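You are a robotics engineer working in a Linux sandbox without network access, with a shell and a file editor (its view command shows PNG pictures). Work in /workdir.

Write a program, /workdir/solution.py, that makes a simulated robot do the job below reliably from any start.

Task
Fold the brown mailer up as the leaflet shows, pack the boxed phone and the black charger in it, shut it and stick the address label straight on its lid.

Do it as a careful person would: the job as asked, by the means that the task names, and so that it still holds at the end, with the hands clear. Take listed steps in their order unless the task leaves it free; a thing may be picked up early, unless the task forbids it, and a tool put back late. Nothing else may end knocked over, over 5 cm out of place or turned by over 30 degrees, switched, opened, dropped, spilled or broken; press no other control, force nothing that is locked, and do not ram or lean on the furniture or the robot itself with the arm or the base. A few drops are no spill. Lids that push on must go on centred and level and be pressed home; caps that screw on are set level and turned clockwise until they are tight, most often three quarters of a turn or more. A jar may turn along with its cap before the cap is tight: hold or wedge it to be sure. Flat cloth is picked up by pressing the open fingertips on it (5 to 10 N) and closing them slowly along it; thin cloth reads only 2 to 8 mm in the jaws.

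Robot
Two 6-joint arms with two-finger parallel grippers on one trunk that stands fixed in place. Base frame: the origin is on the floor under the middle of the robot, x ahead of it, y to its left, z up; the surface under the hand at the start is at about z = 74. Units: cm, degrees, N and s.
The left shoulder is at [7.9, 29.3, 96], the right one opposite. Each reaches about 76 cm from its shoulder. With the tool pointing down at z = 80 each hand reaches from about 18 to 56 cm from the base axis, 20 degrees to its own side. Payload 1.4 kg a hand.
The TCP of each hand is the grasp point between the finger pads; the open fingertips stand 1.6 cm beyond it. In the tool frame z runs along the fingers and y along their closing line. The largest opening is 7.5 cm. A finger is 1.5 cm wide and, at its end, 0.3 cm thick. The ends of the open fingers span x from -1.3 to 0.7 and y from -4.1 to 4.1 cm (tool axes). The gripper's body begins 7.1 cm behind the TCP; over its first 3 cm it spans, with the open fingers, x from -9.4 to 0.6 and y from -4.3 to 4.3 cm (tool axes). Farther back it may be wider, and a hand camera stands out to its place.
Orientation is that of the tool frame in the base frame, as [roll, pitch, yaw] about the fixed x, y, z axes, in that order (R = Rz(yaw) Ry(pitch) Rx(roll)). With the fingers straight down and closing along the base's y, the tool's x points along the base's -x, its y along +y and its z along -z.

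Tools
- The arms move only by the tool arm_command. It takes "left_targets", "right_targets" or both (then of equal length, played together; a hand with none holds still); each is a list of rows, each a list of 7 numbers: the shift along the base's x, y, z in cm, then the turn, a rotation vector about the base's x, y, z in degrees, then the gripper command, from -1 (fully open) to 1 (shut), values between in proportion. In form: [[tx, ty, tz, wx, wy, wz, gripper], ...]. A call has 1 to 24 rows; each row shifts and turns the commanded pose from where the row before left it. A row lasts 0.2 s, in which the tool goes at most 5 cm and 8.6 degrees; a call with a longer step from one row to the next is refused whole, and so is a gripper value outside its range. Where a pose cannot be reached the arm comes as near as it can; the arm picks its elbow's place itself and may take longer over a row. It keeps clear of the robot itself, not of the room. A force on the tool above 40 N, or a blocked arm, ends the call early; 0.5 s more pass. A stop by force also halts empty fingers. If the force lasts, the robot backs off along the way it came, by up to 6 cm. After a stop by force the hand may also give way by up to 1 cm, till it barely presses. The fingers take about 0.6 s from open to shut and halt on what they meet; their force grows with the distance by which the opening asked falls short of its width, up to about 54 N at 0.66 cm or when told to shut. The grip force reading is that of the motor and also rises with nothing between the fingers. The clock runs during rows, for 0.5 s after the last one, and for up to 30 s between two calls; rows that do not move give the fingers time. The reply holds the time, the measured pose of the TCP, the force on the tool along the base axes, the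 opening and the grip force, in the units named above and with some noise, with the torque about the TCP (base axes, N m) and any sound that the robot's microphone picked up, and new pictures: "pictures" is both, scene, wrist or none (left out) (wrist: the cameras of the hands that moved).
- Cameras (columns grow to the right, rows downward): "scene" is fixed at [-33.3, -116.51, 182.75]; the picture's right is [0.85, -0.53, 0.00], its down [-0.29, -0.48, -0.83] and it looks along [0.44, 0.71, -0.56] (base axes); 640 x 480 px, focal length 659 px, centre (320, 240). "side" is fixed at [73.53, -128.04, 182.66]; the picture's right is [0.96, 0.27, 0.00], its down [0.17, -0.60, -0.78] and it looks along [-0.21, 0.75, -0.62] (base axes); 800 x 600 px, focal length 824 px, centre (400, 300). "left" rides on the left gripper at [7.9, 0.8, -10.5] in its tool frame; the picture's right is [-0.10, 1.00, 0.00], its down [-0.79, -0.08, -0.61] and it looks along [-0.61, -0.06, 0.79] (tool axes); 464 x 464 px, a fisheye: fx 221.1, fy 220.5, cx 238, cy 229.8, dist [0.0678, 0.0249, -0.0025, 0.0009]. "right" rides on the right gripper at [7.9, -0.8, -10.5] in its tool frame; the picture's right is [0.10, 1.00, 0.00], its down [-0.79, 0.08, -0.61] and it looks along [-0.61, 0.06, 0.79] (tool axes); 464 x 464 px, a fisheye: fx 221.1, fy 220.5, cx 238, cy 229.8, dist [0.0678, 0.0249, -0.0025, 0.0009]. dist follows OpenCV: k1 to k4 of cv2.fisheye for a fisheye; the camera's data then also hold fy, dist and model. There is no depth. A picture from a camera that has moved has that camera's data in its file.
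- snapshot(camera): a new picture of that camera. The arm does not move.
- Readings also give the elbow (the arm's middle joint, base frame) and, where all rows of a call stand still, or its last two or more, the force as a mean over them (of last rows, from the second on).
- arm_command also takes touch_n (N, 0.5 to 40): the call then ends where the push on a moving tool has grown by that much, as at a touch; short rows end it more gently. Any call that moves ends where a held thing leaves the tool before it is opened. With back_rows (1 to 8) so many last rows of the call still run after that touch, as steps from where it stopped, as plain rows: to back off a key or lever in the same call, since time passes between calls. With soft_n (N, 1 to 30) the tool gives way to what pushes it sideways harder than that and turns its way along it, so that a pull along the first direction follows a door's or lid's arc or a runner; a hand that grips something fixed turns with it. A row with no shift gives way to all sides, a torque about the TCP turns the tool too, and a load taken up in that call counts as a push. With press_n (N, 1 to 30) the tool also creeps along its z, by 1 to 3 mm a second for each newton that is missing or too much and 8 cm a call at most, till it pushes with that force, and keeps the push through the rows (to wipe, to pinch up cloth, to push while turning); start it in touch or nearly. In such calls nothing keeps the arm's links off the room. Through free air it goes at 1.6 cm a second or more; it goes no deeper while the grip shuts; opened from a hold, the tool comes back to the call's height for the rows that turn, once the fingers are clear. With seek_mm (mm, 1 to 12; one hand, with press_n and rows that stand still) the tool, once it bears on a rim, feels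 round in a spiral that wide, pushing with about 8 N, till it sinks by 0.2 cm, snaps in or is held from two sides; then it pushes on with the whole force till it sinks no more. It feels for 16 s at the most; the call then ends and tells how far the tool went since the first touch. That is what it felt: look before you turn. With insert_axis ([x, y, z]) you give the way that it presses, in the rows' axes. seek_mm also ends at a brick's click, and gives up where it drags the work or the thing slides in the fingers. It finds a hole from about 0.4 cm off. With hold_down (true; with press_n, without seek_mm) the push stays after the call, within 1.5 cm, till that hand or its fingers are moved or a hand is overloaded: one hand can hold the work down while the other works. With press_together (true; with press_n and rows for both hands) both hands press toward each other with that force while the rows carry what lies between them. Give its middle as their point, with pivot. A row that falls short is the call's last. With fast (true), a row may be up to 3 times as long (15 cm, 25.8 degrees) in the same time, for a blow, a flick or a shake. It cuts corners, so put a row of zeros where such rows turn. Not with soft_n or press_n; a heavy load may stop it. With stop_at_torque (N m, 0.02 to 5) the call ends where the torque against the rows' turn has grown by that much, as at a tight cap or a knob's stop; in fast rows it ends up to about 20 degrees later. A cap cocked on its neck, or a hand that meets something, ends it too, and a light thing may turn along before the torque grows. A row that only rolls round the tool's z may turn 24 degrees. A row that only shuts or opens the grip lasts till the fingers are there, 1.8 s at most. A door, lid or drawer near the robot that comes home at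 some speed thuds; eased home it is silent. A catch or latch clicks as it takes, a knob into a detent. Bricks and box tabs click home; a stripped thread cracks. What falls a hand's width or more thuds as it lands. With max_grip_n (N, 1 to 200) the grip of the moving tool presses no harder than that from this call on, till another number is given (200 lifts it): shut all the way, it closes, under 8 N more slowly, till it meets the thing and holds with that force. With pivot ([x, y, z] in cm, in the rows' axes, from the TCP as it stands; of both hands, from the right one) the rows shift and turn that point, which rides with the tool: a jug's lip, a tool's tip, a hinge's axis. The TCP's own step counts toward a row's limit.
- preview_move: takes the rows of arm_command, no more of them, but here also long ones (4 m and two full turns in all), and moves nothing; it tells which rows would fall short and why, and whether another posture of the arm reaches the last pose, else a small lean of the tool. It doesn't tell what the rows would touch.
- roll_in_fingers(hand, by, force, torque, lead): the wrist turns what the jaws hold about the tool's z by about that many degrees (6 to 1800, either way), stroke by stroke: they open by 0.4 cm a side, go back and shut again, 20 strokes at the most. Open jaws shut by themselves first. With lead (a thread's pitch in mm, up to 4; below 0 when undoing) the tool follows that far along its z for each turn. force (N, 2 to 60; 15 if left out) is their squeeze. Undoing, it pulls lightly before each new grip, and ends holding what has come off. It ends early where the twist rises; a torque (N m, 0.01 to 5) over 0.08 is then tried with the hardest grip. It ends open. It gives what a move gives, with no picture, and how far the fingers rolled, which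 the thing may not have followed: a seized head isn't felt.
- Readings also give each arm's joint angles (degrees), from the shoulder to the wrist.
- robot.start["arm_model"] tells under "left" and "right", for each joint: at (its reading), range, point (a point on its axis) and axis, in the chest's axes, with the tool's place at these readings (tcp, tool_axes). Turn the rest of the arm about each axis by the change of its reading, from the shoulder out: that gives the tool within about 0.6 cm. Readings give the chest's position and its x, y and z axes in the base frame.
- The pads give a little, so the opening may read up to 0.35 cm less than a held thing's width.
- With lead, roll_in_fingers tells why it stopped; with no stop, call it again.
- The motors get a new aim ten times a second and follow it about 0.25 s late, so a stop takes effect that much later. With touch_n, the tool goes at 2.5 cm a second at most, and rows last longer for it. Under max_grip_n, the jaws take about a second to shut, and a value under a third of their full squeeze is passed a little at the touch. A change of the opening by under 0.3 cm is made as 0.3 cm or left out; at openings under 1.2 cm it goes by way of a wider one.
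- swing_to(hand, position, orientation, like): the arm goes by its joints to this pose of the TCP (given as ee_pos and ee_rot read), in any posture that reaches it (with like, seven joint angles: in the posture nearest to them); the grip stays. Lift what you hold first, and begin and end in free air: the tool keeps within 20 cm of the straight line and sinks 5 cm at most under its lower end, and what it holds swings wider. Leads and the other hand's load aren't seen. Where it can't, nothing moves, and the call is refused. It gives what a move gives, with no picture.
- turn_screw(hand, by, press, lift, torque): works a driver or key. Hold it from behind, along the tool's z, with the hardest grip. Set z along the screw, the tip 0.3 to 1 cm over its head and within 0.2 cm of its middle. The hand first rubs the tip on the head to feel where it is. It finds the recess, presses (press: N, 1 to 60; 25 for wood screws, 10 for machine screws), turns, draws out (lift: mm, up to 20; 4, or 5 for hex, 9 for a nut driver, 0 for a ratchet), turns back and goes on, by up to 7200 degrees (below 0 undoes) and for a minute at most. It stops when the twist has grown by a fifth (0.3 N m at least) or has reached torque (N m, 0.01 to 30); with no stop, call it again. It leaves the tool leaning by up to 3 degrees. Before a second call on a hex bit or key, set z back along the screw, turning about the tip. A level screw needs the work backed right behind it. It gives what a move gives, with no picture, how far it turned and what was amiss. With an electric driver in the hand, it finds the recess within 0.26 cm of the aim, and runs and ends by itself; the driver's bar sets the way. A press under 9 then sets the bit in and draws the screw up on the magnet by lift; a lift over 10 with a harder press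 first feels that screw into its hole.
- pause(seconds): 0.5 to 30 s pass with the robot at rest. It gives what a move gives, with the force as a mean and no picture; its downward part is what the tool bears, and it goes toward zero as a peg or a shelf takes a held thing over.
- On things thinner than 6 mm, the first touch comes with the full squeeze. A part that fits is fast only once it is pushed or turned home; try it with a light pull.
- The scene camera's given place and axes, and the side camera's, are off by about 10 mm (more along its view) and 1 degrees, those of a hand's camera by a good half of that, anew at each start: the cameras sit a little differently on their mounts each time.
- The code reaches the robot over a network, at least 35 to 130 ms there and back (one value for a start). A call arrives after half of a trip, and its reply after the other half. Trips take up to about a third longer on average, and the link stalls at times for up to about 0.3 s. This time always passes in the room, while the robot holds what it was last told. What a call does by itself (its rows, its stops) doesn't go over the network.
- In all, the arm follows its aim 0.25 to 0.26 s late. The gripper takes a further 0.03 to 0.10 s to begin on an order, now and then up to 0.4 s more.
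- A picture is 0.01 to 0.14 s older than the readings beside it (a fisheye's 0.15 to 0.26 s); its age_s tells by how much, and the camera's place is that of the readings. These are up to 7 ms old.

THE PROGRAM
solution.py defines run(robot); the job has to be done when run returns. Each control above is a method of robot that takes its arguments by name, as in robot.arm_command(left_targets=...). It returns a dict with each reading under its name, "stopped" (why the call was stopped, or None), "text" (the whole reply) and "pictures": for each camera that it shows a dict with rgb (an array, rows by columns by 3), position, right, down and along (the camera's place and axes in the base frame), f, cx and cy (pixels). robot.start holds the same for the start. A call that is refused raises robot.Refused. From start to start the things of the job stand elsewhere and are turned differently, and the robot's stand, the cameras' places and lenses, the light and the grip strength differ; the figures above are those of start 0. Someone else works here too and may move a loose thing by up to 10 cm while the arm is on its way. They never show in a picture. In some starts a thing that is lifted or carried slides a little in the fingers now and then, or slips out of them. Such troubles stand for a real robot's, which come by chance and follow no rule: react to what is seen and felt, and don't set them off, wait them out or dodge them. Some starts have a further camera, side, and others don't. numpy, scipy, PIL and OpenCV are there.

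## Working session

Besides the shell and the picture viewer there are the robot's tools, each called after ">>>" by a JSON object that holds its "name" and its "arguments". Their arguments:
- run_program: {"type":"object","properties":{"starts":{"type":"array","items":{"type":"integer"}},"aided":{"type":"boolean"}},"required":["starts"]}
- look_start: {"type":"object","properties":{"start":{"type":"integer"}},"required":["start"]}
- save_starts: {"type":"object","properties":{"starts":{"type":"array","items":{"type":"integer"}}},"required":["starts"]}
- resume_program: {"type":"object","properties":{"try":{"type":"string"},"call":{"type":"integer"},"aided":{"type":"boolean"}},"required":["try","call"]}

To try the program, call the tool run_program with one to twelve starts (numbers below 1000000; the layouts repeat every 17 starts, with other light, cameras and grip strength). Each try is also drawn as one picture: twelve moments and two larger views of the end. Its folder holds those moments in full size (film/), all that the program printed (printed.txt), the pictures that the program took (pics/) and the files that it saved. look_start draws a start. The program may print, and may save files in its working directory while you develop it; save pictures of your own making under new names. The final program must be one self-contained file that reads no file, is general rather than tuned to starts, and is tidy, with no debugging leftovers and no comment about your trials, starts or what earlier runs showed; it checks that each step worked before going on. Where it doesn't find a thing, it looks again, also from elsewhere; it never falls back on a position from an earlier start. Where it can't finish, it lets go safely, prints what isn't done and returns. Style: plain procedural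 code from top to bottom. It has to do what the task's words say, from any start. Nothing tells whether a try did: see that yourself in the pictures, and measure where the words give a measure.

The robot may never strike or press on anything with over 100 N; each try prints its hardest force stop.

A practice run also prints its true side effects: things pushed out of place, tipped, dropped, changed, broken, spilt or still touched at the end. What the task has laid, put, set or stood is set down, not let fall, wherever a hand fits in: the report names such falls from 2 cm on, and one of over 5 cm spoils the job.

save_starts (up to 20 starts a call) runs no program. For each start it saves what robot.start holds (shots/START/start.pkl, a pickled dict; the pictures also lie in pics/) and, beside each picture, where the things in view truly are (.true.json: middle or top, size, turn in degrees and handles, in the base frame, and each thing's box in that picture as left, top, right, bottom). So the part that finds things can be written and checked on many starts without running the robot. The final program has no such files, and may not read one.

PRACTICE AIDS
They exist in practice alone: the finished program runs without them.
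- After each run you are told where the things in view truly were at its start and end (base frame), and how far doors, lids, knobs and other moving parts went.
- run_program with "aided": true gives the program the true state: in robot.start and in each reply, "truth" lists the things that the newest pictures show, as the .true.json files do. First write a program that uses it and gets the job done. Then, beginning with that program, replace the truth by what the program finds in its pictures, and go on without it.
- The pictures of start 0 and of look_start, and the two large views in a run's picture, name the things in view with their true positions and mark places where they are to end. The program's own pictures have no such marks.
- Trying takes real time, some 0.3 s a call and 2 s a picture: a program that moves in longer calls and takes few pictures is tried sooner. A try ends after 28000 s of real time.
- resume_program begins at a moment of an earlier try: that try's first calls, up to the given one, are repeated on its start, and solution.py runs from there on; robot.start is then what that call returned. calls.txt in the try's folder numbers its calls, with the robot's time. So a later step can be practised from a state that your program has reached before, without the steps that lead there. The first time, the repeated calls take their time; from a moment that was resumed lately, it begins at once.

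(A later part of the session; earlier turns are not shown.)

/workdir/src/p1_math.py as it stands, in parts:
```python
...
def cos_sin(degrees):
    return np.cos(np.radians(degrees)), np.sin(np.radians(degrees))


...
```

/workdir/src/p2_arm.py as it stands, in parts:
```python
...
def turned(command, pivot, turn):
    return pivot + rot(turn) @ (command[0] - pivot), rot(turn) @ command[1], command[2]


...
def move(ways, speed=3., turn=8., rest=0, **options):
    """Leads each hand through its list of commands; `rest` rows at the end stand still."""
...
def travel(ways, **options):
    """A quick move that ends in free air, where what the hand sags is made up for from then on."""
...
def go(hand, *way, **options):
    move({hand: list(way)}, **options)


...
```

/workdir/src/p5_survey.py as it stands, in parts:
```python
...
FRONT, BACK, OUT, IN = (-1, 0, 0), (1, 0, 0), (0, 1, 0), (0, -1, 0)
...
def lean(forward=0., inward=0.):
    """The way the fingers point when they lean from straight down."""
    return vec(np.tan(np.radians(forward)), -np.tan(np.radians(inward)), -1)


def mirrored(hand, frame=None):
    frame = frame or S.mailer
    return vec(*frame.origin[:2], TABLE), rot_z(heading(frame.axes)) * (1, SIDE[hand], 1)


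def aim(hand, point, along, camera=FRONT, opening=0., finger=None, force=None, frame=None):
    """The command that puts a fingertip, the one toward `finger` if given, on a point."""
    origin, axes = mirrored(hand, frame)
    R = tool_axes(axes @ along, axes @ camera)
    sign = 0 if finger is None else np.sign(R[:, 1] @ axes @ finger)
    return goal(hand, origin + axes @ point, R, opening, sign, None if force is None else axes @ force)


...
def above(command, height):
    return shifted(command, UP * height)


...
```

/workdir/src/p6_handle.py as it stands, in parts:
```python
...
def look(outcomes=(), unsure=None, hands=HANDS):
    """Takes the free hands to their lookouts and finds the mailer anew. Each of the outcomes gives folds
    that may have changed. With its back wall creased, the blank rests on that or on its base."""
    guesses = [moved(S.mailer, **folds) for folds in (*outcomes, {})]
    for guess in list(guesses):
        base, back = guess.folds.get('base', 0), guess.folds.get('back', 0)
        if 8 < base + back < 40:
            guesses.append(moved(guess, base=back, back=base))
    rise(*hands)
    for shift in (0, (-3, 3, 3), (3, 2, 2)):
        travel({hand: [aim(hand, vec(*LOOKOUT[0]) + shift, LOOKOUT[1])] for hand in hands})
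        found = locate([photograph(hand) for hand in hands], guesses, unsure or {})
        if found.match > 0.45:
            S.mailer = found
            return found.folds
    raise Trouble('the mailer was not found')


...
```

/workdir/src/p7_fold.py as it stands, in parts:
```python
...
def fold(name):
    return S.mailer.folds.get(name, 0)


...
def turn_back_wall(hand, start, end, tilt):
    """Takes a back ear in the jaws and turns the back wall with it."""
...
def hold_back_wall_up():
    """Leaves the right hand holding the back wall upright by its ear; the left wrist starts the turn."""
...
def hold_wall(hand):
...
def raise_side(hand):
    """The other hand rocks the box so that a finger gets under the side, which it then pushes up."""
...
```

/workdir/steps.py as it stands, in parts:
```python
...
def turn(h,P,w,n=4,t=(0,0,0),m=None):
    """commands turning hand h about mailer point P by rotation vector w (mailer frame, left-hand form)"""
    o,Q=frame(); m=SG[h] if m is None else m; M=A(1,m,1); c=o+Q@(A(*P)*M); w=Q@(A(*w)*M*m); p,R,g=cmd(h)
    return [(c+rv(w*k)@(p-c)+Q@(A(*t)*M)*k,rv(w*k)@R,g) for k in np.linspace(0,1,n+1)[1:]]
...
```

```bash
cd /workdir; cat src/p7_fold.py src/p9_main.py; cat tmp/l.sh
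```

```text
from p6_handle import *


# ---------------------------------------------------------------- folding the box
# A crease springs back to about half of the furthest that it has been bent, so what has to stay
# up by itself is first folded flat.

def fold(name):
    return S.mailer.folds.get(name, 0)


def fold_back_ear(hand):
    """Lifts the flat ear's edge by the friction of a finger's pad, then pushes the ear over and flat."""
    def pose(out, height, tilt, force=None):
        return aim(hand, (7.8, EAR_V + out, height), lean(12, tilt), opening=5, finger=OUT, force=force)

    press({OTHER[hand]: ((8, 6, CARD), lean(15, 10))}, 12)
    travel({hand: [above(pose(6.5, 0, 15), 10), above(pose(6.5, 0, 15), 3)]})
    if fold(hand + ' back ear') < 12:
        go(hand, pose(6.5, 0, 15), pose(6.5, 0, 15, (0, 0, -4)), speed=1, rest=1)
        go(hand, pose(5.07, 0, 15, (0, -2, -4)), pose(5.07, 0, 15, (0, -8, -3)), speed=1, rest=1)
        flick = []
        for angle in (14, 28, 42, 55):
            c, s = cos_sin(angle)
            flick.append(pose(5.07 * c, 5.07 * s + 0.7, 15 - 0.4 * angle, (0, -8 * c, -5.6 * s)))
        go(hand, *flick, speed=4.9, turn=8.5)
        go(hand, pose(7, 5, 25), pose(6.3, 1, 25))
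    way = [pose(6.3, 0.3, 25), pose(4.2, 0.5, 25), pose(3.3, 1.2, 25, (0, -2, 0))]
    for angle in range(40, 161, 20):
        c, s = cos_sin(angle)
        way.append(pose(3.6 * c, 3.6 * s + CARD, 25 - 0.06 * angle, (0, -1.5 * s, 1.5 * c)))
    go(hand, *way, pose(-3.6, 0.6, 15, (0, 0, -8)), speed=1.5, rest=1)
    go(hand, pose(-3.6, 0.9, 15), pose(-1, 6, 15), pose(2, 9, 15))


def back_ear_stands(hand):
    name = hand + ' back ear'
    return 72 < look([{name: 90}], {name: (0, 120)})[name] < 115


def back_ear_pose(hand, angle, tilt, opening=0., push=0.):
    """Jaws round the standing back ear, when the back wall is at this angle."""
    c, s = cos_sin(angle)
    point = (DEPTH + 3.3 * c - 2.9 * s, EAR_V, CARD / 2 + 3.3 * s + 2.9 * c)
    return aim(hand, point, lean(tilt, 0), opening=opening, force=-UP * push)


def turn_back_wall(hand, start, end, tilt):
    """Takes a back ear in the jaws and turns the back wall with it."""
    travel({hand: [above(back_ear_pose(hand, start, tilt + 8, 4.5), 7)]})
    go(hand, back_ear_pose(hand, start, tilt, 4.5), rest=1)
    grip(hand, 0, max_grip_n=200)
    if S.pinching:
        let_go(S.pinching)
    S.pinching = hand
    go(hand, *[back_ear_pose(hand, angle, tilt + angle - start, push=3) for angle in np.linspace(start, end, 9)], rest=2)


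def let_go(hand):
    """Opens the jaws on a piece of card and draws them off it."""
    go(hand, (*read_pose(hand), S.command[hand][2]), speed=1.5)
    grip(hand, 4)
    go(hand, shifted(S.command[hand], UP * 2 - S.command[hand][1][:, 2] * 7))
    S.pinching = None if S.pinching == hand else S.pinching


def crease_back_wall():
    """Bends the back wall for good, so that the lid's weight can tip the front of the blank up."""
    start = fold('back')
    turn_back_wall('right', start, start + 54 - fold('base'), 1)
    go('right', *[back_ear_pose('right', start + angle, 1 + angle, push=1) for angle in (45, 36, 27, 19)], rest=1)
    let_go('right')


def back_wall_creased():
    folds = look([{'base': 0, 'back': 19}], {'base': (0, 32), 'back': (0, 32)})
    return folds['base'] + folds['back'] > 12


def push_front_wall(end):
    """The left hand's near finger pushes the front wall round its crease, as hard as that takes."""
    def pose(angle, force=None):
        c, s = cos_sin(angle)
        point = (-DEPTH - 4.6 * c - 0.3 * s, 3.5, 0.45 + 4.6 * s - 0.3 * c)
        late = ramp(angle, 30, 178)
        return aim('left', point, lean(24 - 24 * late, 28), OUT, OPEN - 1.5 * late, FRONT, force)

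    angle, push = -99, 2.
    for _ in range(24):
        u, _, z = fingertip('left', FRONT)
        before, angle = angle, np.degrees(np.arctan2(z - 0.45, -DEPTH - u)) + 4
        if angle > end - 4:
            break
        push = np.clip(push + 0.2 * (14 - angle + before), 2, 12)
        c, s = cos_sin(angle)
        go('left', pose(min(angle + 14, end), (push * s, 0, push * c)), speed=1.2)
    if end > 150:
        go('left', pose(178, (0, 0, -11)), speed=1, rest=1)
    go('left', *[pose(back) for back in np.arange(min(angle, 170), 0.57 * end - 30, -15)], speed=2)


def fold_front_wall():
    """Pressing the creased back wall down tips the front up, and a finger goes under the front wall."""
    def under(distance, depth, tilt):
        c, s = cos_sin(tipped)
        point = (DEPTH - distance * c - depth * s, 3.5, max(distance * s - depth * c, 0.6))
        return aim('left', point, lean(tilt, 28), OUT, OPEN, FRONT)

    def on_base(angle, push=0.):
        c, s = cos_sin(angle)
        return aim('right', (DEPTH - 7.6 * c, 0.5, CARD + 7.6 * s), lean(5, 28), force=-UP * push)

    tipped = fold('base') + fold('back')
    if fold('front') < 22:
        press({'right': ((8.5, 0.5, CARD), lean(8, 24))}, 4)
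        travel({'left': [above(under(18.6, 1.8, 7), 9), under(18.6, 1.8, 7)]})
        go('left', under(16.5, 2.4, 18), under(14.3, 2.6, 28), speed=1, rest=1)
        rise('right', height=7)
        travel({'right': [above(on_base(tipped), 5), above(on_base(tipped), 1.5)]})
        go('right', on_base(tipped), on_base(tipped / 2, 3), on_base(0, 7), on_base(0, 13), speed=0.8, rest=1)
        push_front_wall(90)
        rise('right', height=9)
        press({'right': ((2.8, 0.5, CARD), lean(5, 28))}, 14)
    else:
        press({'right': ((2.8, 0.5, CARD), lean(5, 28))}, 14)
        c, s = cos_sin(fold('front'))
        outside = aim('left', (-DEPTH - 6.5 * c - 1.8, 3.5, 4.6 * s - 0.8), lean(12, 28), OUT, OPEN, FRONT)
        travel({'left': [above(outside, 9), outside]})
    push_front_wall(170)


def front_wall_stands():
    ears = {hand + ' front ear': (-50, 10) for hand in HANDS}
    folds = look([{'front': 88, **dict.fromkeys(ears, -35)}, {'front': 40}], {'front': (0, 110), **ears})
    return 74 < folds['front'] < 110


def fold_front_ear(hand):
    """Turns the ear of the standing front wall inward in the jaws, then pinches it flat on the wall."""
    wall = rot_y(fold('front') - 90)

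    def gripped(angle, opening, jaws=None, radius=3.9):
        (c, s), (jaw_c, jaw_s) = cos_sin(angle), cos_sin(angle if jaws is None else jaws)
        point = vec(-DEPTH, EAR_V, CARD / 2) + wall @ (radius * s, radius * c, 3.4)
        return aim(hand, point, wall @ -UP, wall @ (-jaw_s, -jaw_c, 0), opening, (-jaw_c, jaw_s, 0))

    def swept(angle, opening, push=0.):
        c, s = cos_sin(angle)
        point = (-DEPTH + 3.3 * s - 0.9 * max(c, 0) - 0.2 * min(c, 0), EAR_V + 3.3 * c + 1.8 * s * s, 3.4)
        return aim(hand, point, lean(0, 22), OUT, opening, BACK, vec(c, -s, 0) * push)

    press({OTHER[hand]: ((-0.5, 13, CARD), lean(12, 8))}, 12)
    if fold(hand + ' front ear') < 62:
        travel({hand: [above(gripped(-62, OPEN, 35, 3.6), 9), gripped(-62, OPEN, 35, 3.6)]})
        closing = zip((-45, -30, -15, 0, 8, 15, 25, 35), (7, 6, 5, 4, 3, 2, 1, 0.5))
        go(hand, *[gripped(angle, opening, 35, 3.6) for angle, opening in closing], speed=1, rest=1, max_grip_n=25)
        go(hand, gripped(35, 0), rest=3)
        go(hand, *[gripped(angle, 0) for angle in range(50, 151, 10)], rest=1)
        go(hand, *[gripped(angle, 0) for angle in range(140, 89, -10)])
        go(hand, gripped(90, 3), gripped(90, 3), above(gripped(90, 3), 6), max_grip_n=200)
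    go(hand, above(swept(60, 7), 7), swept(60, 7))
    closing = zip((80, 100, 120, 135, 150, 165), (7, 7, 6, 4.5, 3, 2))
    go(hand, *[swept(angle, opening, 1) for angle, opening in closing], speed=0.8, rest=1)
    go(hand, aim(hand, (0.15 - DEPTH, 6.2, 3.4), lean(0, 22), OUT), speed=0.5, rest=4, max_grip_n=200)
    go(hand, *[swept(angle, opening) for angle, opening in ((165, 2), (140, 4), (120, 6), (90, 7))], speed=1)
    go(hand, above(swept(80, 7), 7), speed=2)


def front_ear_stands(hand):
    name = hand + ' front ear'
    return look([{name: 92}], {name: (-50, 110)})[name] > 80


def hold_back_wall_up():
    """Leaves the right hand holding the back wall upright by its ear; the left wrist starts the turn."""
    angle = fold('back')
    if angle < 38:
        turn_back_wall('left', angle, 50, -2)
        angle = 48
    turn_back_wall('right', angle, 89, angle - 48)
    look([{'base': 0, 'back': 88}], {'back': (70, 100)}, hands=('left',))


def hold_wall(hand):
    def pose(opening, push=0.):
        return aim(hand, (-1.5, 9.53, 3.6), lean(22, 0), opening=opening, force=-UP * push)

    travel({hand: [above(pose(4), 7)]})
    go(hand, pose(4), rest=1)
    grip(hand, 0, max_grip_n=200)
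    go(hand, pose(0, 4), speed=1, rest=1)
    S.pinching = hand


def raise_side(hand):
    """The other hand rocks the box so that a finger gets under the side, which it then pushes up."""
    def pose(angle, radius, push=0.):
        c, s = cos_sin(angle)
        return aim(hand, (-1, WIDTH + radius * c + 0.3 * s, radius * s - 0.3 * c), lean(15, 20), opening=6,
                   finger=OUT, force=vec(0, -s, c) * push)

    holder, level = OTHER[hand], S.command[OTHER[hand]]
    origin, axes = mirrored(holder)
    go(holder, turned(level, origin + axes[:, 1] * WIDTH, axes[:, 0] * 6 * SIDE[hand]), rest=1)
    travel({hand: [above(pose(9, 15.7), 10), pose(9, 15.7)]})
    go(hand, pose(8.5, 12.8), speed=1, rest=1)
    move({hand: [pose(angle, 12, 1.5) for angle in (20, 30, 40)], holder: [level]}, speed=1.2, rest=1)
    go(hand, *[pose(angle, 11.3, 1.5) for angle in range(50, 111, 10)], speed=1.5, rest=1)
    go(hand, pose(80, 11.7), pose(55, 12.3), pose(45, 15.7), above(pose(45, 15.7), 7), speed=2.5)


def roll_side(hand):
    """Rolls the side's outer half in over the ears, then draws it down till its tabs click in."""
    def pose(angle, tilt, opening, push=3., top=(9.5, 6.65)):
        c, s = cos_sin(angle)
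        point = (-1.5, top[0] + 4.3 * c + 0.45 * s, top[1] + 4.3 * s - 0.45 * c)
        return aim(hand, point, lean(22 / cos_sin(tilt)[0] ** 0.8, tilt), FRONT, opening, IN, vec(0, -s, c) * push)

    def astride(v, opening):
        return aim(hand, (-1.5, v, 1.1), lean(22, 0), opening=opening)

    behind = pose(50, 45, 2, 0, (17.5, 4.5))
    travel({hand: [above(behind, 6), behind]})
    go(hand, pose(70, 48, 4, 1, (14.5, 5.3)), pose(85, 52, 6, 1, (12, 6.3)), pose(100, 55, 7, 2), pose(120, 55, 7),
       pose(135, 52, 7), pose(150, 46, 6.7), pose(165, 40, 6.4), pose(180, 32, 6), speed=1.2, rest=1)
    go(hand, pose(195, 24, 5.6, 2), pose(210, 16, 5, 1), pose(225, 10, 4.2, 1), pose(240, 5, 3.4, 0), speed=1, rest=1)
    go(hand, astride(8.7, 3.2), speed=0.5, rest=1, max_grip_n=200)
    go(hand, astride(9.1, 2.2), astride(9.5, 0), speed=0.5, rest=4)
    point, S.heard = fingertip(hand), ''
    grip(hand, 0, max_grip_n=10)
    for push in (8, 16, 20, 24):
        if S.heard.count('click') < 2:
            go(hand, aim(hand, point, lean(22, 0), force=-UP * push), speed=1, rest=1)
    let_go(hand)


def fold_side(hand):
    if hand == 'left':
        hold_back_wall_up()
    else:
        hold_wall('left')
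    raise_side(hand)
    roll_side(hand)
    let_go(OTHER[hand])


def side_locked(hand):
    wall, rim, liner = (f'{hand} {part}' for part in ('wall', 'rim', 'liner'))
    folds = look([{wall: 90, rim: 82, liner: 98, 'base': 0, 'back': 88, 'front': 89}],
                 {'back': (30, 100), wall: (0, 100), liner: (0, 100)})
    return folds[wall] > 80 and folds[rim] + folds[liner] > 165
from functools import partial
from p7_fold import *


# ---------------------------------------------------------------- the job

def make_room():
    plan_room()
    for name in ('charger', 'phone'):
        if in_the_way(name):
            set_aside(name)


def room_made():
    rise(*HANDS)
    for name in ('charger', 'phone'):
        spot(name, 'right')
    look()
    return not (in_the_way('charger') or in_the_way('phone'))


def blank_in_place():
    look()
    return np.linalg.norm(S.mailer.origin - S.place.origin) < 1.5 and abs(heading(S.mailer.axes)) < 4


def for_hands(text, act, check, hands=HANDS):
    return [(text.format(hand), partial(act, hand), partial(check, hand)) for hand in hands]


STEPS = [
    ('find the things', survey, lambda: True),
    ('make room', make_room, room_made),
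    ('slide the blank to its place', drag_blank, blank_in_place),
    *for_hands('fold the {} back ear', fold_back_ear, back_ear_stands),
    ('crease the back wall', crease_back_wall, back_wall_creased),
    ('fold the front wall', fold_front_wall, front_wall_stands),
    *for_hands('fold the {} front ear', fold_front_ear, front_ear_stands),
    *for_hands('roll the {} side in', fold_side, side_locked),
]


def back_off():
    for hand in HANDS:
        let_go(hand)


def carry_out(name, act, check):
    for _ in range(4):
        try:
            act()
        except (Trouble, S.robot.Refused) as trouble:
            print(f'Trouble trying to {name}: {trouble}')
            back_off()
        if check():
            return
    raise Trouble('it failed four times')
#!/bin/bash
# compact log summary: l.sh RUNprefix
for d in /workdir/runs/$1*; do echo "-- $(basename $d)"; grep -E '^==|LOOK|rouble|TROUBLE|STOP|SHORT|NOTE' $d/log.txt | sed 's/  */ /g' | cut -c1-${2:-230}; done
```

>>> {"name": "resume_program", "arguments": {"try": "088_start19", "call": 355, "aided": true}}

```text
start 19: the program ran to its end; ended at 552 s after 56 calls; force stops 1, the hardest at 43 N; side effects: none; picture: runs/089_start19/film.png
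truly, at the start (base frame, cm): brown mailer middle [29.8, 4.7, 74.1], turned -93.0 degrees; boxed phone middle [43.1, -32.0, 74.8], turned 93.0 degrees; brown mailer inside top [30.2, 4.7, 74.3], turned -93.0 degrees; black charger middle [24.7, -30.6, 75.0], turned 38.0 degrees; address label middle [39.6, 27.2, 81.5], turned -55.0 degrees; brown mailer right inner wall middle [28.8, -15.5, 74.1], turned to 0.0 degrees (shut 90.0, open 0.0); brown mailer right wall top middle [29.0, -12.0, 74.1], turned to 0.0 degrees (shut 90.0, open 0.0); brown mailer right back ear middle [37.7, -7.6, 74.1], turned to 0.0 degrees (shut 90.0, open 0.0); brown mailer front wall middle [21.1, 5.1, 74.1], turned to 0.0 degrees (shut 90.0, open 0.0); brown mailer right outer wall middle [29.2, -8.4, 74.1], turned to -0.0 degrees (shut 90.0, open 0.0); brown mailer right lid wing middle [46.4, -7.2, 74.1], turned to 0.0 degrees (shut 90.0, open 0.0); brown mailer left front ear middle [21.8, 17.0, 74.1], turned to -0.0 degrees (shut 90.0, open 0.0); brown mailer left outer wall middle [30.4, 17.8, 74.1], turned to -0.0 degrees (shut 90.0, open 0.0); brown mailer back wall middle [38.4, 4.3, 74.1], turned to -0.0 degrees (shut 90.0, open 0.0); brown mailer right front ear middle [20.7, -6.8, 74.1], turned to -0.0 degrees (shut 90.0, open 0.0); brown mailer left wall top middle [30.5, 21.4, 74.1], turned to 0.0 degrees (shut 90.0, open 0.0)
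truly, at the end (base frame, cm): brown mailer middle [34.3, -2.2, 77.9], turned -100.0 degrees; boxed phone middle [47.6, -31.1, 74.8], turned 0.0 degrees; black charger middle [36.0, -34.0, 75.0], turned 3.0 degrees; address label middle [39.6, 27.2, 81.5], turned -55.0 degrees; brown mailer right front ear middle [32.3, -11.8, 83.1], turned to 82.0 degrees (shut 90.0, open 0.0); brown mailer left front ear middle [35.6, 6.8, 83.1], turned to 98.5 degrees (shut 90.0, open 0.0); brown mailer right inner wall middle [30.8, -22.1, 78.0], turned to -0.0 degrees (shut 90.0, open 0.0); brown mailer left inner wall middle [37.9, 17.7, 78.0], turned to 0.1 degrees (shut 90.0, open 0.0); brown mailer right wall top middle [31.4, -18.7, 77.9], turned to 0.4 degrees (shut 90.0, open 0.0); brown mailer left wall top middle [37.2, 14.2, 78.0], turned to 0.4 degrees (shut 90.0, open 0.0); brown mailer right outer wall middle [32.0, -15.1, 77.9], turned to 0.1 degrees (shut 90.0, open 0.0); brown mailer left outer wall middle [36.6, 10.7, 77.9], turned to 0.5 degrees (shut 90.0, open 0.0); brown mailer front wall middle [32.1, -1.8, 84.4], turned to 77.5 degrees (shut 90.0, open 0.0); brown mailer right back ear middle [39.6, -12.8, 76.6], turned to 89.7 degrees (shut 90.0, open 0.0); label feeder middle [42.6, 29.3, 77.7], turned -55.0 degrees; brown mailer left back ear middle [42.8, 5.9, 76.6], turned to 90.5 degrees (shut 90.0, open 0.0)
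truly, parts that move: brown mailer right inner wall turns from 90 (shut) to 0 (open) degrees: 0 at the start, -0.1 to 0 on the way, -0 at the end; brown mailer right wall top turns from 90 (shut) to 0 (open) degrees: 0 at the start, -0.1 to 0.5 on the way, 0.4 at the end; brown mailer right back ear turns from 90 (shut) to 0 (open) degrees: 0 at the start, 0 to 91.1 on the way, 89.7 at the end; brown mailer front wall turns from 90 (shut) to 0 (open) degrees: 0 at the start, 0 to 160.4 on the way, 77.5 at the end; brown mailer right outer wall turns from 90 (shut) to 0 (open) degrees: -0 at the start, -0.2 to 4.6 on the way, 0.1 at the end; brown mailer right lid wing turns from 90 (shut) to 0 (open) degrees: 0 at the start, 0 to 0.6 on the way, 0.3 at the end; brown mailer left front ear turns from 90 (shut) to 0 (open) degrees: -0 at the start, -75.3 to 172.1 on the way, 98.5 at the end; brown mailer left outer wall turns from 90 (shut) to 0 (open) degrees: -0 at the start, -0.1 to 1 on the way, 0.5 at the end
Trouble trying to roll the left side in: stopped in row 7 (left hand): the force on the tool passed its limit at 43 N (the readings are from after the stop); the commanded pose is now the measured one
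TROUBLE roll the left side in the mailer was not found
end roll the left side in M(34.3,-2.2,-10,t44) bw=43 fw=78 lbe=90 lfe=98 rbe=90 rfe=82
```

```bash
cd /workdir; cat runs/089_start19/log.txt | cut -c1-260
```

```text
resumed 9 0.0
== 9 roll the left side in @356
#357 hold_back_wall_up:178>turn_back_wall:50 L[ 8.7 10.2 10.3] w4.5 F[-4 3 0] R[-2.4 16.8 18.5] w0.0 F[-2 0 -1]    M(33.9,-2.1,-7,t15) bw=17 fw=78 lbe=92 lfe=99 rbe=90 rfe=82
#359 hold_back_wall_up:178>turn_back_wall:51 L[8.8 9.6 3.4] w4.5 F[-2 1 0] R[-2.3 16.8 18.5] w0.0 F[-1 0 -1]    M(33.9,-2.1,-7,t15) bw=17 fw=78 lbe=92 lfe=99 rbe=90 rfe=82
#361 hold_back_wall_up:178>turn_back_wall:52 L[8.9 9.6 3.3] w0.2 F[-2 2 1] R[-2.3 16.8 18.5] w0.0 F[-2 1 0]    M(33.9,-2.2,-7,t15) bw=17 fw=78 lbe=91 lfe=99 rbe=90 rfe=82
#363 hold_back_wall_up:178>turn_back_wall:56 L[5.2 9.5 4.7] w0.2 F[-1 0 7] R[-2.3 16.8 18.6] w0.0 F[-2 0 -1]    M(33.7,-2.1,-7,t0) bw=51 fw=78 lbe=90 lfe=99 rbe=90 rfe=82
#365 hold_back_wall_up:180>turn_back_wall:50 L[5.2 9.5 4.7] w0.2 F[-2 0 7] R[ 5.3 9.7 11.4] w4.5 F[-2 -2 0]    M(33.7,-2.1,-7,t0) bw=51 fw=78 lbe=90 lfe=99 rbe=90 rfe=82
#367 hold_back_wall_up:180>turn_back_wall:51 L[5.3 9.5 4.7] w0.2 F[-2 0 6] R[5.3 9.5 4.4] w4.5 F[-2 -2 0]    M(33.7,-2.1,-7,t0) bw=51 fw=78 lbe=90 lfe=99 rbe=90 rfe=82
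#369 hold_back_wall_up:180>turn_back_wall:52 L[5.2 9.5 4.7] w0.2 F[-1 0 7] R[5.3 9.5 4.4] w0.2 F[-2 -1 1]    M(33.7,-2.1,-7,t0) bw=51 fw=78 lbe=90 lfe=99 rbe=91 rfe=82
#371 turn_back_wall:54>let_go:61 L[5.3 9.6 4.8] w0.2 F[0 1 1] R[5.3 9.5 4.4] w0.2 F[-2 0 2]    M(33.7,-2.1,-7,t0) bw=51 fw=78 lbe=90 lfe=99 rbe=91 rfe=82
#373 turn_back_wall:54>let_go:62 L[5.3 9.5 4.8] w4.0 F[1 0 0] R[5.3 9.5 4.4] w0.2 F[-1 -1 2]    M(33.7,-2.1,-7,t0) bw=51 fw=78 lbe=90 lfe=99 rbe=91 rfe=82
#375 turn_back_wall:54>let_go:63 L[ 0.3 9.1 11.5] w4.0 F[ 2 -2 -1] R[5.3 9.5 4.4] w0.2 F[-2 0 1]    M(33.7,-2.1,-7,t0) bw=51 fw=78 lbe=90 lfe=99 rbe=91 rfe=82
#377 hold_back_wall_up:180>turn_back_wall:56 L[ 0.2 9.2 11.4] w4.0 F[ 1 -2 0] R[2.5 9.5 3.2] w0.2 F[2 0 2]    M(33.7,-2.1,-7,t0) bw=92 fw=78 lbe=90 lfe=99 rbe=91 rfe=82
#379 look:58>rise:43 L[-0.  9.2 13.5] w4.0 F[ 1 0 -1]    
#380 hold_back_wall_up:181>look:60 L[-3.1 16.8 18.8] w0.0 F[-2 0 -1] R[2.5 9.5 3.2] w0.2 F[ 1 -1 2]    M(33.7,-2.1,-7,t0) bw=92 fw=78 lbe=90 lfe=99 rbe=91 rfe=82
   LOOK 34.1,-1.9,-6 z-0.0 m0.68 bk=89 fw=79 lbe=91 lfe=100 rbe=93 rfe=80 | T M(33.7,-2.1,-7,t0) bw=92 fw=78 lbe=90 lfe=99 rbe=91 rfe=82
#383 fold_side:242>raise_side:204 L[-3.1 16.7 18.8] w0.0 F[-3 1 0] R[ 2.5 10.  3.1] w0.2 F[3 1 2]    M(33.7,-2.1,-7,t5) bw=92 fw=78 lbe=90 lfe=99 rbe=90 rfe=82 row=5
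#385 fold_side:242>raise_side:205 L[-1.1 22.4 8.1] w6.0 F[0 1 1] R[ 2.6 10.  3.2] w0.2 F[ 0 -1 0]  STOP stopped in row 7 (left hand): the force on the tool passed its limit at 43 N (the readings  M(33.7,-2.1,-7,t4) bw=92 fw=78 lbe=90 lfe=99 rbe=90 rfe=82 row=4
Trouble trying to roll the left side in: stopped in row 7 (left hand): the force on the tool passed its limit at 43 N (the readings are from after the stop); the commanded pose is now the measured one
#387 back_off:45>let_go:61 L[-0.7 22.4 8.2] w6.0 F[0 1 1] R[ 2.6 10.  3.2] w0.2 F[0 1 1]    M(33.7,-2.1,-7,t4) bw=92 fw=78 lbe=90 lfe=99 rbe=90 rfe=82 row=4
#389 back_off:45>let_go:62 L[-0.6 22.4 8.1] w4.0 F[0 0 0] R[ 2.6 10.  3.2] w0.2 F[0 0 1]    M(33.7,-2.1,-7,t4) bw=92 fw=78 lbe=90 lfe=99 rbe=90 rfe=82 row=4
#391 back_off:45>let_go:63 L[-2.6 24.9 15.5] w4.0 F[ 0 -1 -2] R[ 2.6 10.  3.2] w0.2 F[1 0 1]    M(33.7,-2.1,-7,t4) bw=92 fw=78 lbe=90 lfe=99 rbe=90 rfe=82 row=4
#393 back_off:45>let_go:61 L[-2.6 24.9 15.5] w4.0 F[ 0 -2 -1] R[ 2.6 10.  3.2] w0.2 F[0 0 0]    M(33.7,-2.1,-7,t4) bw=92 fw=78 lbe=90 lfe=99 rbe=90 rfe=82 row=4
#395 back_off:45>let_go:62 L[-2.6 24.9 15.5] w4.0 F[ 0 -1 -1] R[ 2.5 10.  3.1] w4.0 F[ 0 -1 0]    M(33.1,-2.1,-8,t14) bw=44 fw=78 lbe=90 lfe=99 rbe=90 rfe=82
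#397 back_off:45>let_go:63 L[-2.6 24.9 15.5] w4.0 F[ 0 -1 -2] R[-1.9 9.8 10.3] w4.0 F[2 2 0]    M(33.4,-2.1,-10,t28) bw=43 fw=78 lbe=90 lfe=98 rbe=90 rfe=82
#399 look:58>rise:43 L[-2.2 24.9 15.1] w4.0 F[1 0 0] R[-2.1 10. 13.4] w4.0 F[ 0 0 -2]    
#400 side_locked:249>look:60 L[-2.7 17.2 18.7] w0.0 F[-3 2 -1] R[-3.3 17. 18.8] w0.0 F[-2 0 -2]    M(34.3,-2.2,-10,t44) bw=43 fw=78 lbe=90 lfe=98 rbe=90 rfe=82
#404 side_locked:249>look:60 L[-5.3 19.9 21.8] w0.0 F[ 1 -1 0] R[-5.9 20.1 21.7] w0.0 F[ 0 0 -2]    M(34.3,-2.2,-10,t44) bw=43 fw=78 lbe=90 lfe=98 rbe=90 rfe=82
#408 side_locked:249>look:60 L[-0.2 19. 21.1] w0.0 F[-2 0 -2] R[-0.4 19. 20.9] w0.0 F[-1 0 -1]    M(34.3,-2.2,-10,t44) bw=43 fw=78 lbe=90 lfe=98 rbe=90 rfe=82
TROUBLE the mailer was not found  log(f'   done cpu {time.process_time()-t0:.0f}s',tstate())
                                                                                    ~~~~~~~~~~~^^^^^^^^^^^^^^^^
  File "/workdir/src/p9_main.py", line 55, in carry_out
    if check():
       ~~~~~^^
  File "/workdir/src/p7_fold.py", line 249, in side_locked
    folds = look([{wall: 90, rim: 82, liner: 98, 'base': 0, 'back': 88, 'front': 89}],
                 {'back': (30, 100), wall: (0, 100), liner: (0, 100)})
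  File "/workdir/harness.py", line 76, in look
    r=real_look(*a,**k); m=S.mailer
  File "/workdir/src/p6_handle.py", line 65, in look
    raise Trouble('the mailer was not found')
p1_math.Trouble: the mailer was not found
```

View /workdir/runs/089_start19/film.png

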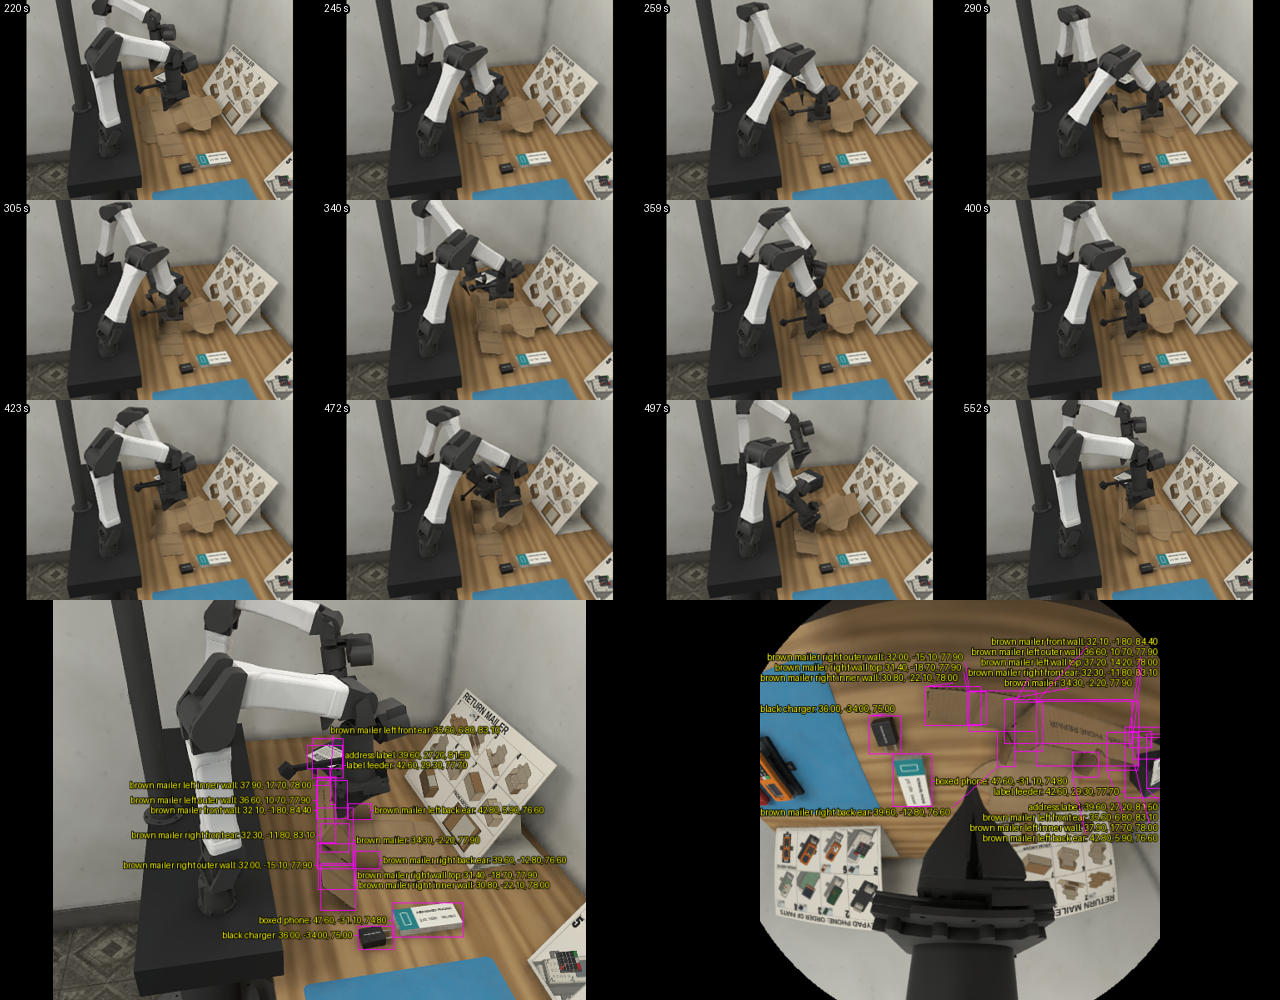

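```bash
cd /workdir; python - <<'E'
import re
p='src/p7_fold.py'; s=open(p).read()
s=s.replace('''    """Leaves the right hand holding the back wall upright by its ear; the left wrist starts the turn."""
    angle = fold('back')
    if angle < 38:
        turn_back_wall('left', angle, 50, -2)
        angle = 48
    turn_back_wall('right', angle, 89, angle - 48)
    look([{'base': 0, 'back': 88}], {'back': (70, 100)}, hands=('left',))''','''    """Leaves the left hand holding the back wall upright by its ear; the right wrist starts the turn."""
    angle = fold('back')
    if angle < 38:
        turn_back_wall('right', angle, 50, -2)
        angle = 48
    turn_back_wall('left', angle, 89, angle - 48)
    look([{'base': 0, 'back': 88}], {'back': (70, 100)}, hands=('right',))''')
a=s.index('def raise_side'); b=s.index('def roll_side')
s=s[:a]+'''def raise_side(hand, rock):
    """The other hand rocks the box so that a finger gets under the side, which it then pushes up."""
    def finger_at(v, z, force=None):
        return aim(hand, (-1, v, z), lean(15, 20), opening=6, finger=OUT, force=force)

    def pose(angle, radius, push=0.):
        c, s = cos_sin(angle)
        return finger_at(WIDTH + radius * c + 0.3 * s, radius * s - 0.3 * c, vec(0, -s, c) * push)

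    holder, level = OTHER[hand], S.command[OTHER[hand]]
    origin, axes = mirrored(holder)
    v, z = vec(*cos_sin(rock - 1)) * (23.42 + WIDTH) - (WIDTH, 1.7)
    go(holder, turned(level, origin + axes[:, 1] * WIDTH, axes[:, 0] * rock * SIDE[hand]), turn=4, rest=1)
    travel({hand: [finger_at(v + 2.2, 15), finger_at(v + 2.2, z)]})
    go(hand, finger_at(v - 1.2, z), speed=1, rest=1)
    move({hand: [pose(angle, 12, 1.5) for angle in np.linspace(12 + 1.6 * rock, 50, 4)], holder: [level]},
         speed=1.2, turn=4, rest=1)
    go(hand, *[pose(angle, 11.3, 1.5) for angle in range(60, 111, 10)], speed=1.5, rest=1)
    go(hand, pose(80, 11.7), pose(55, 12.3), pose(45, 15.7), above(pose(45, 15.7), 7), speed=2.5)


'''+s[b:]
s=s.replace('''    if hand == 'left':
        hold_back_wall_up()
    else:
        hold_wall('left')
    raise_side(hand)
''','''    if hand == 'right':
        hold_back_wall_up()
        raise_side(hand, 9)
    else:
        hold_wall('right')
        raise_side(hand, 20)
''')
open(p,'w').write(s)
p='src/p9_main.py'; s=open(p).read()
s=s.replace("fold_side, side_locked),","fold_side, side_locked, ('right', 'left')),")
open(p,'w').write(s)
p='src/p6_handle.py'; s=open(p).read()
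s=s.replace("if 8 < base + back < 40:","if 8 < base + back < 60:")
open(p,'w').write(s)
E
cat dry.py
```

```text
# offline reach / hand-hand check: python dry.py FIRST LAST  x,y ...
import sys,os,pickle,traceback
sys.path[:0]=['/workdir']; os.makedirs('/tmp/dry',exist_ok=True); os.chdir('/tmp/dry')
from harness import *
import p2_arm
from scipy.spatial.transform import Rotation as Rot
X=np.array([[0,.3,1,.7],[-1,.7,-2,1.3],[-3,1,-5,2],[7.9,0,-10.5,2.5],[-7.5,2.5,-8.5,2],[-1,2.5,-8.5,2],[-3,0,-13,3.5],[-3,0,-18,3.5],[-8,0,-12,2.5],[3,0,-13,1.5],[-3,0,-23,3.5]],float)
C=np.vstack([X[:,:3],X[:,:3]*[1,-1,1]]); RR=np.r_[X[:,3],X[:,3]]
def balls(p,R,w):
    c=C.copy(); c[:3,1]+=w/2; c[len(X):len(X)+3,1]-=w/2; return p+c@R.T
W={}
def warn(kind,val):
    fr=[x for x in traceback.extract_stack() if re.search('src/p[6-9]',x.filename) and x.name[0]!='<' and x.name not in('pose','carry_out')]
    k=(f'{fr[-1].name}:{fr[-1].lineno}',kind); W[k]=max(W.get(k,-99),round(float(val),1))
class Fake:
    Refused=Trouble
    def __init__(f):
        st=pickle.load(open('/workdir/shots/0/start.pkl','rb')); f.start=st
        f.st={h:[vec(35,17*SIDE[h],95),tool_axes(lean(),FRONT),0.] for h in HANDS}; f.q={}
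    def reply(f):
        r={'time':0,'stopped':None,'text':'','heard':'click, click'}
        for h in HANDS:
            p,R,w=f.st[h]; r.update({h+'_ee_pos':p,h+'_ee_rot':Rot.from_matrix(R).as_euler('xyz',degrees=True),h+'_contact_force':[0,0,0],h+'_gripper_width':max(w,getattr(f,'held',0)),h+'_joint angles':np.insert(f.q.get(h,S.arm[h].zero),2,0)})
        return r
    def pause(f,**k): return f.reply()
    def arm_command(f,**k):
        for i in range(max(len(k.get(h+'_targets',[])) for h in HANDS)):
            for h in HANDS:
                if h+'_targets' in k or h not in f.q:
                    r=k.get(h+'_targets',[[0]*6+[1]]*24)[i]; p,R,g=f.st[h]; f.st[h]=[p+r[:3],rot(r[3:6])@R,(1-r[6])*3.75]
                    f.q[h],e,a=real_inverse(h,*f.st[h][:2],np.zeros(3))
                    if a>2 or e>.3: warn(h[0]+' rowreach',a+10*e)
                    lo=(balls(*f.st[h])[:,2]-RR)[np.arange(22)%11>2].min()-74
                    if lo<0: warn(h[0]+' low',-lo)
            d=(np.linalg.norm(balls(*f.st['left'])[:,None]-balls(*f.st['right'])[None],axis=-1)-RR[:,None]-RR).min()
            if d<.6: warn('hands',.6-d)
            for h in HANDS:
                P=forward(h,f.q[h])[2]; L=np.array([P[2]+(P[3]-P[2])*t for t in np.linspace(0,1,7)]+[P[4]]); g=OTHER[h]
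                P=forward(g,f.q[g])[2]; B=np.vstack([balls(*f.st[g]),[P[2]+(P[3]-P[2])*t for t in np.linspace(0,1,7)],[P[4]]])
                e=(np.linalg.norm(L[:,None]-B[None],axis=-1)-4-np.r_[RR,[4]*8]).min()
                if e<3: warn('arms',3-e)
                P=forward(h,f.q[h])[2]; c=f.st[h][0]+GRIPPER[:,:3]@f.st[h][1].T; d=P[2]-P[1]; t=np.clip((c-P[1])@d/(d@d),0,1)
                e=(np.linalg.norm(c-P[1]-t[:,None]*d,axis=1)-GRIPPER[:,3]-3.8).min()
                if e<1.5: warn(h[0]+' upperarm',1.5-e)
        return f.reply()
real_inverse=p2_arm.inverse; real_off=p2_arm.off_the_stand
def inv(h,*a):
    q,e,l=real_inverse(h,*a)
    if l>1: warn(h[0]+' lean',l)
    return q,e,l
def off(c):
    o=real_off(c)
    if apart(c,o)[1]>1: warn('stand',apart(c,o)[1])
    return o
patch('inverse',inv); patch('off_the_stand',off); patch('photograph',lambda h:None)
def loc(views,ms,unsure):
    m=ms[0]
    m.match=1
    if 'base' in unsure and m.folds.get('back',0)<30: m.folds.update(base=17,back=0)
    return m
patch('locate',loc)
def setup(x,y,yaw=0):
    f=Fake(); set_up(f); S.reading=f.reply(); S.command={h:tuple(f.st[h]) for h in HANDS}; S.mailer=lying(x,y,yaw); S.place=lying(x,y,0); W.clear(); return f
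if __name__=='__main__':
  for a in sys.argv[3:]:
    setup(*map(float,a.split(','))); i0=int(sys.argv[1])
    if i0>5: S.mailer.folds.update(base=17,back=0,front=85*(i0>6))
    for name,act,check in M.STEPS[i0:int(sys.argv[2])+1]:
        try: act(); check()
        except Trouble as e: print(a,name,'TROUBLE',e)
    print(a,'; '.join(f'{k[0]} {k[1]} {v}' for k,v in W.items()))
```

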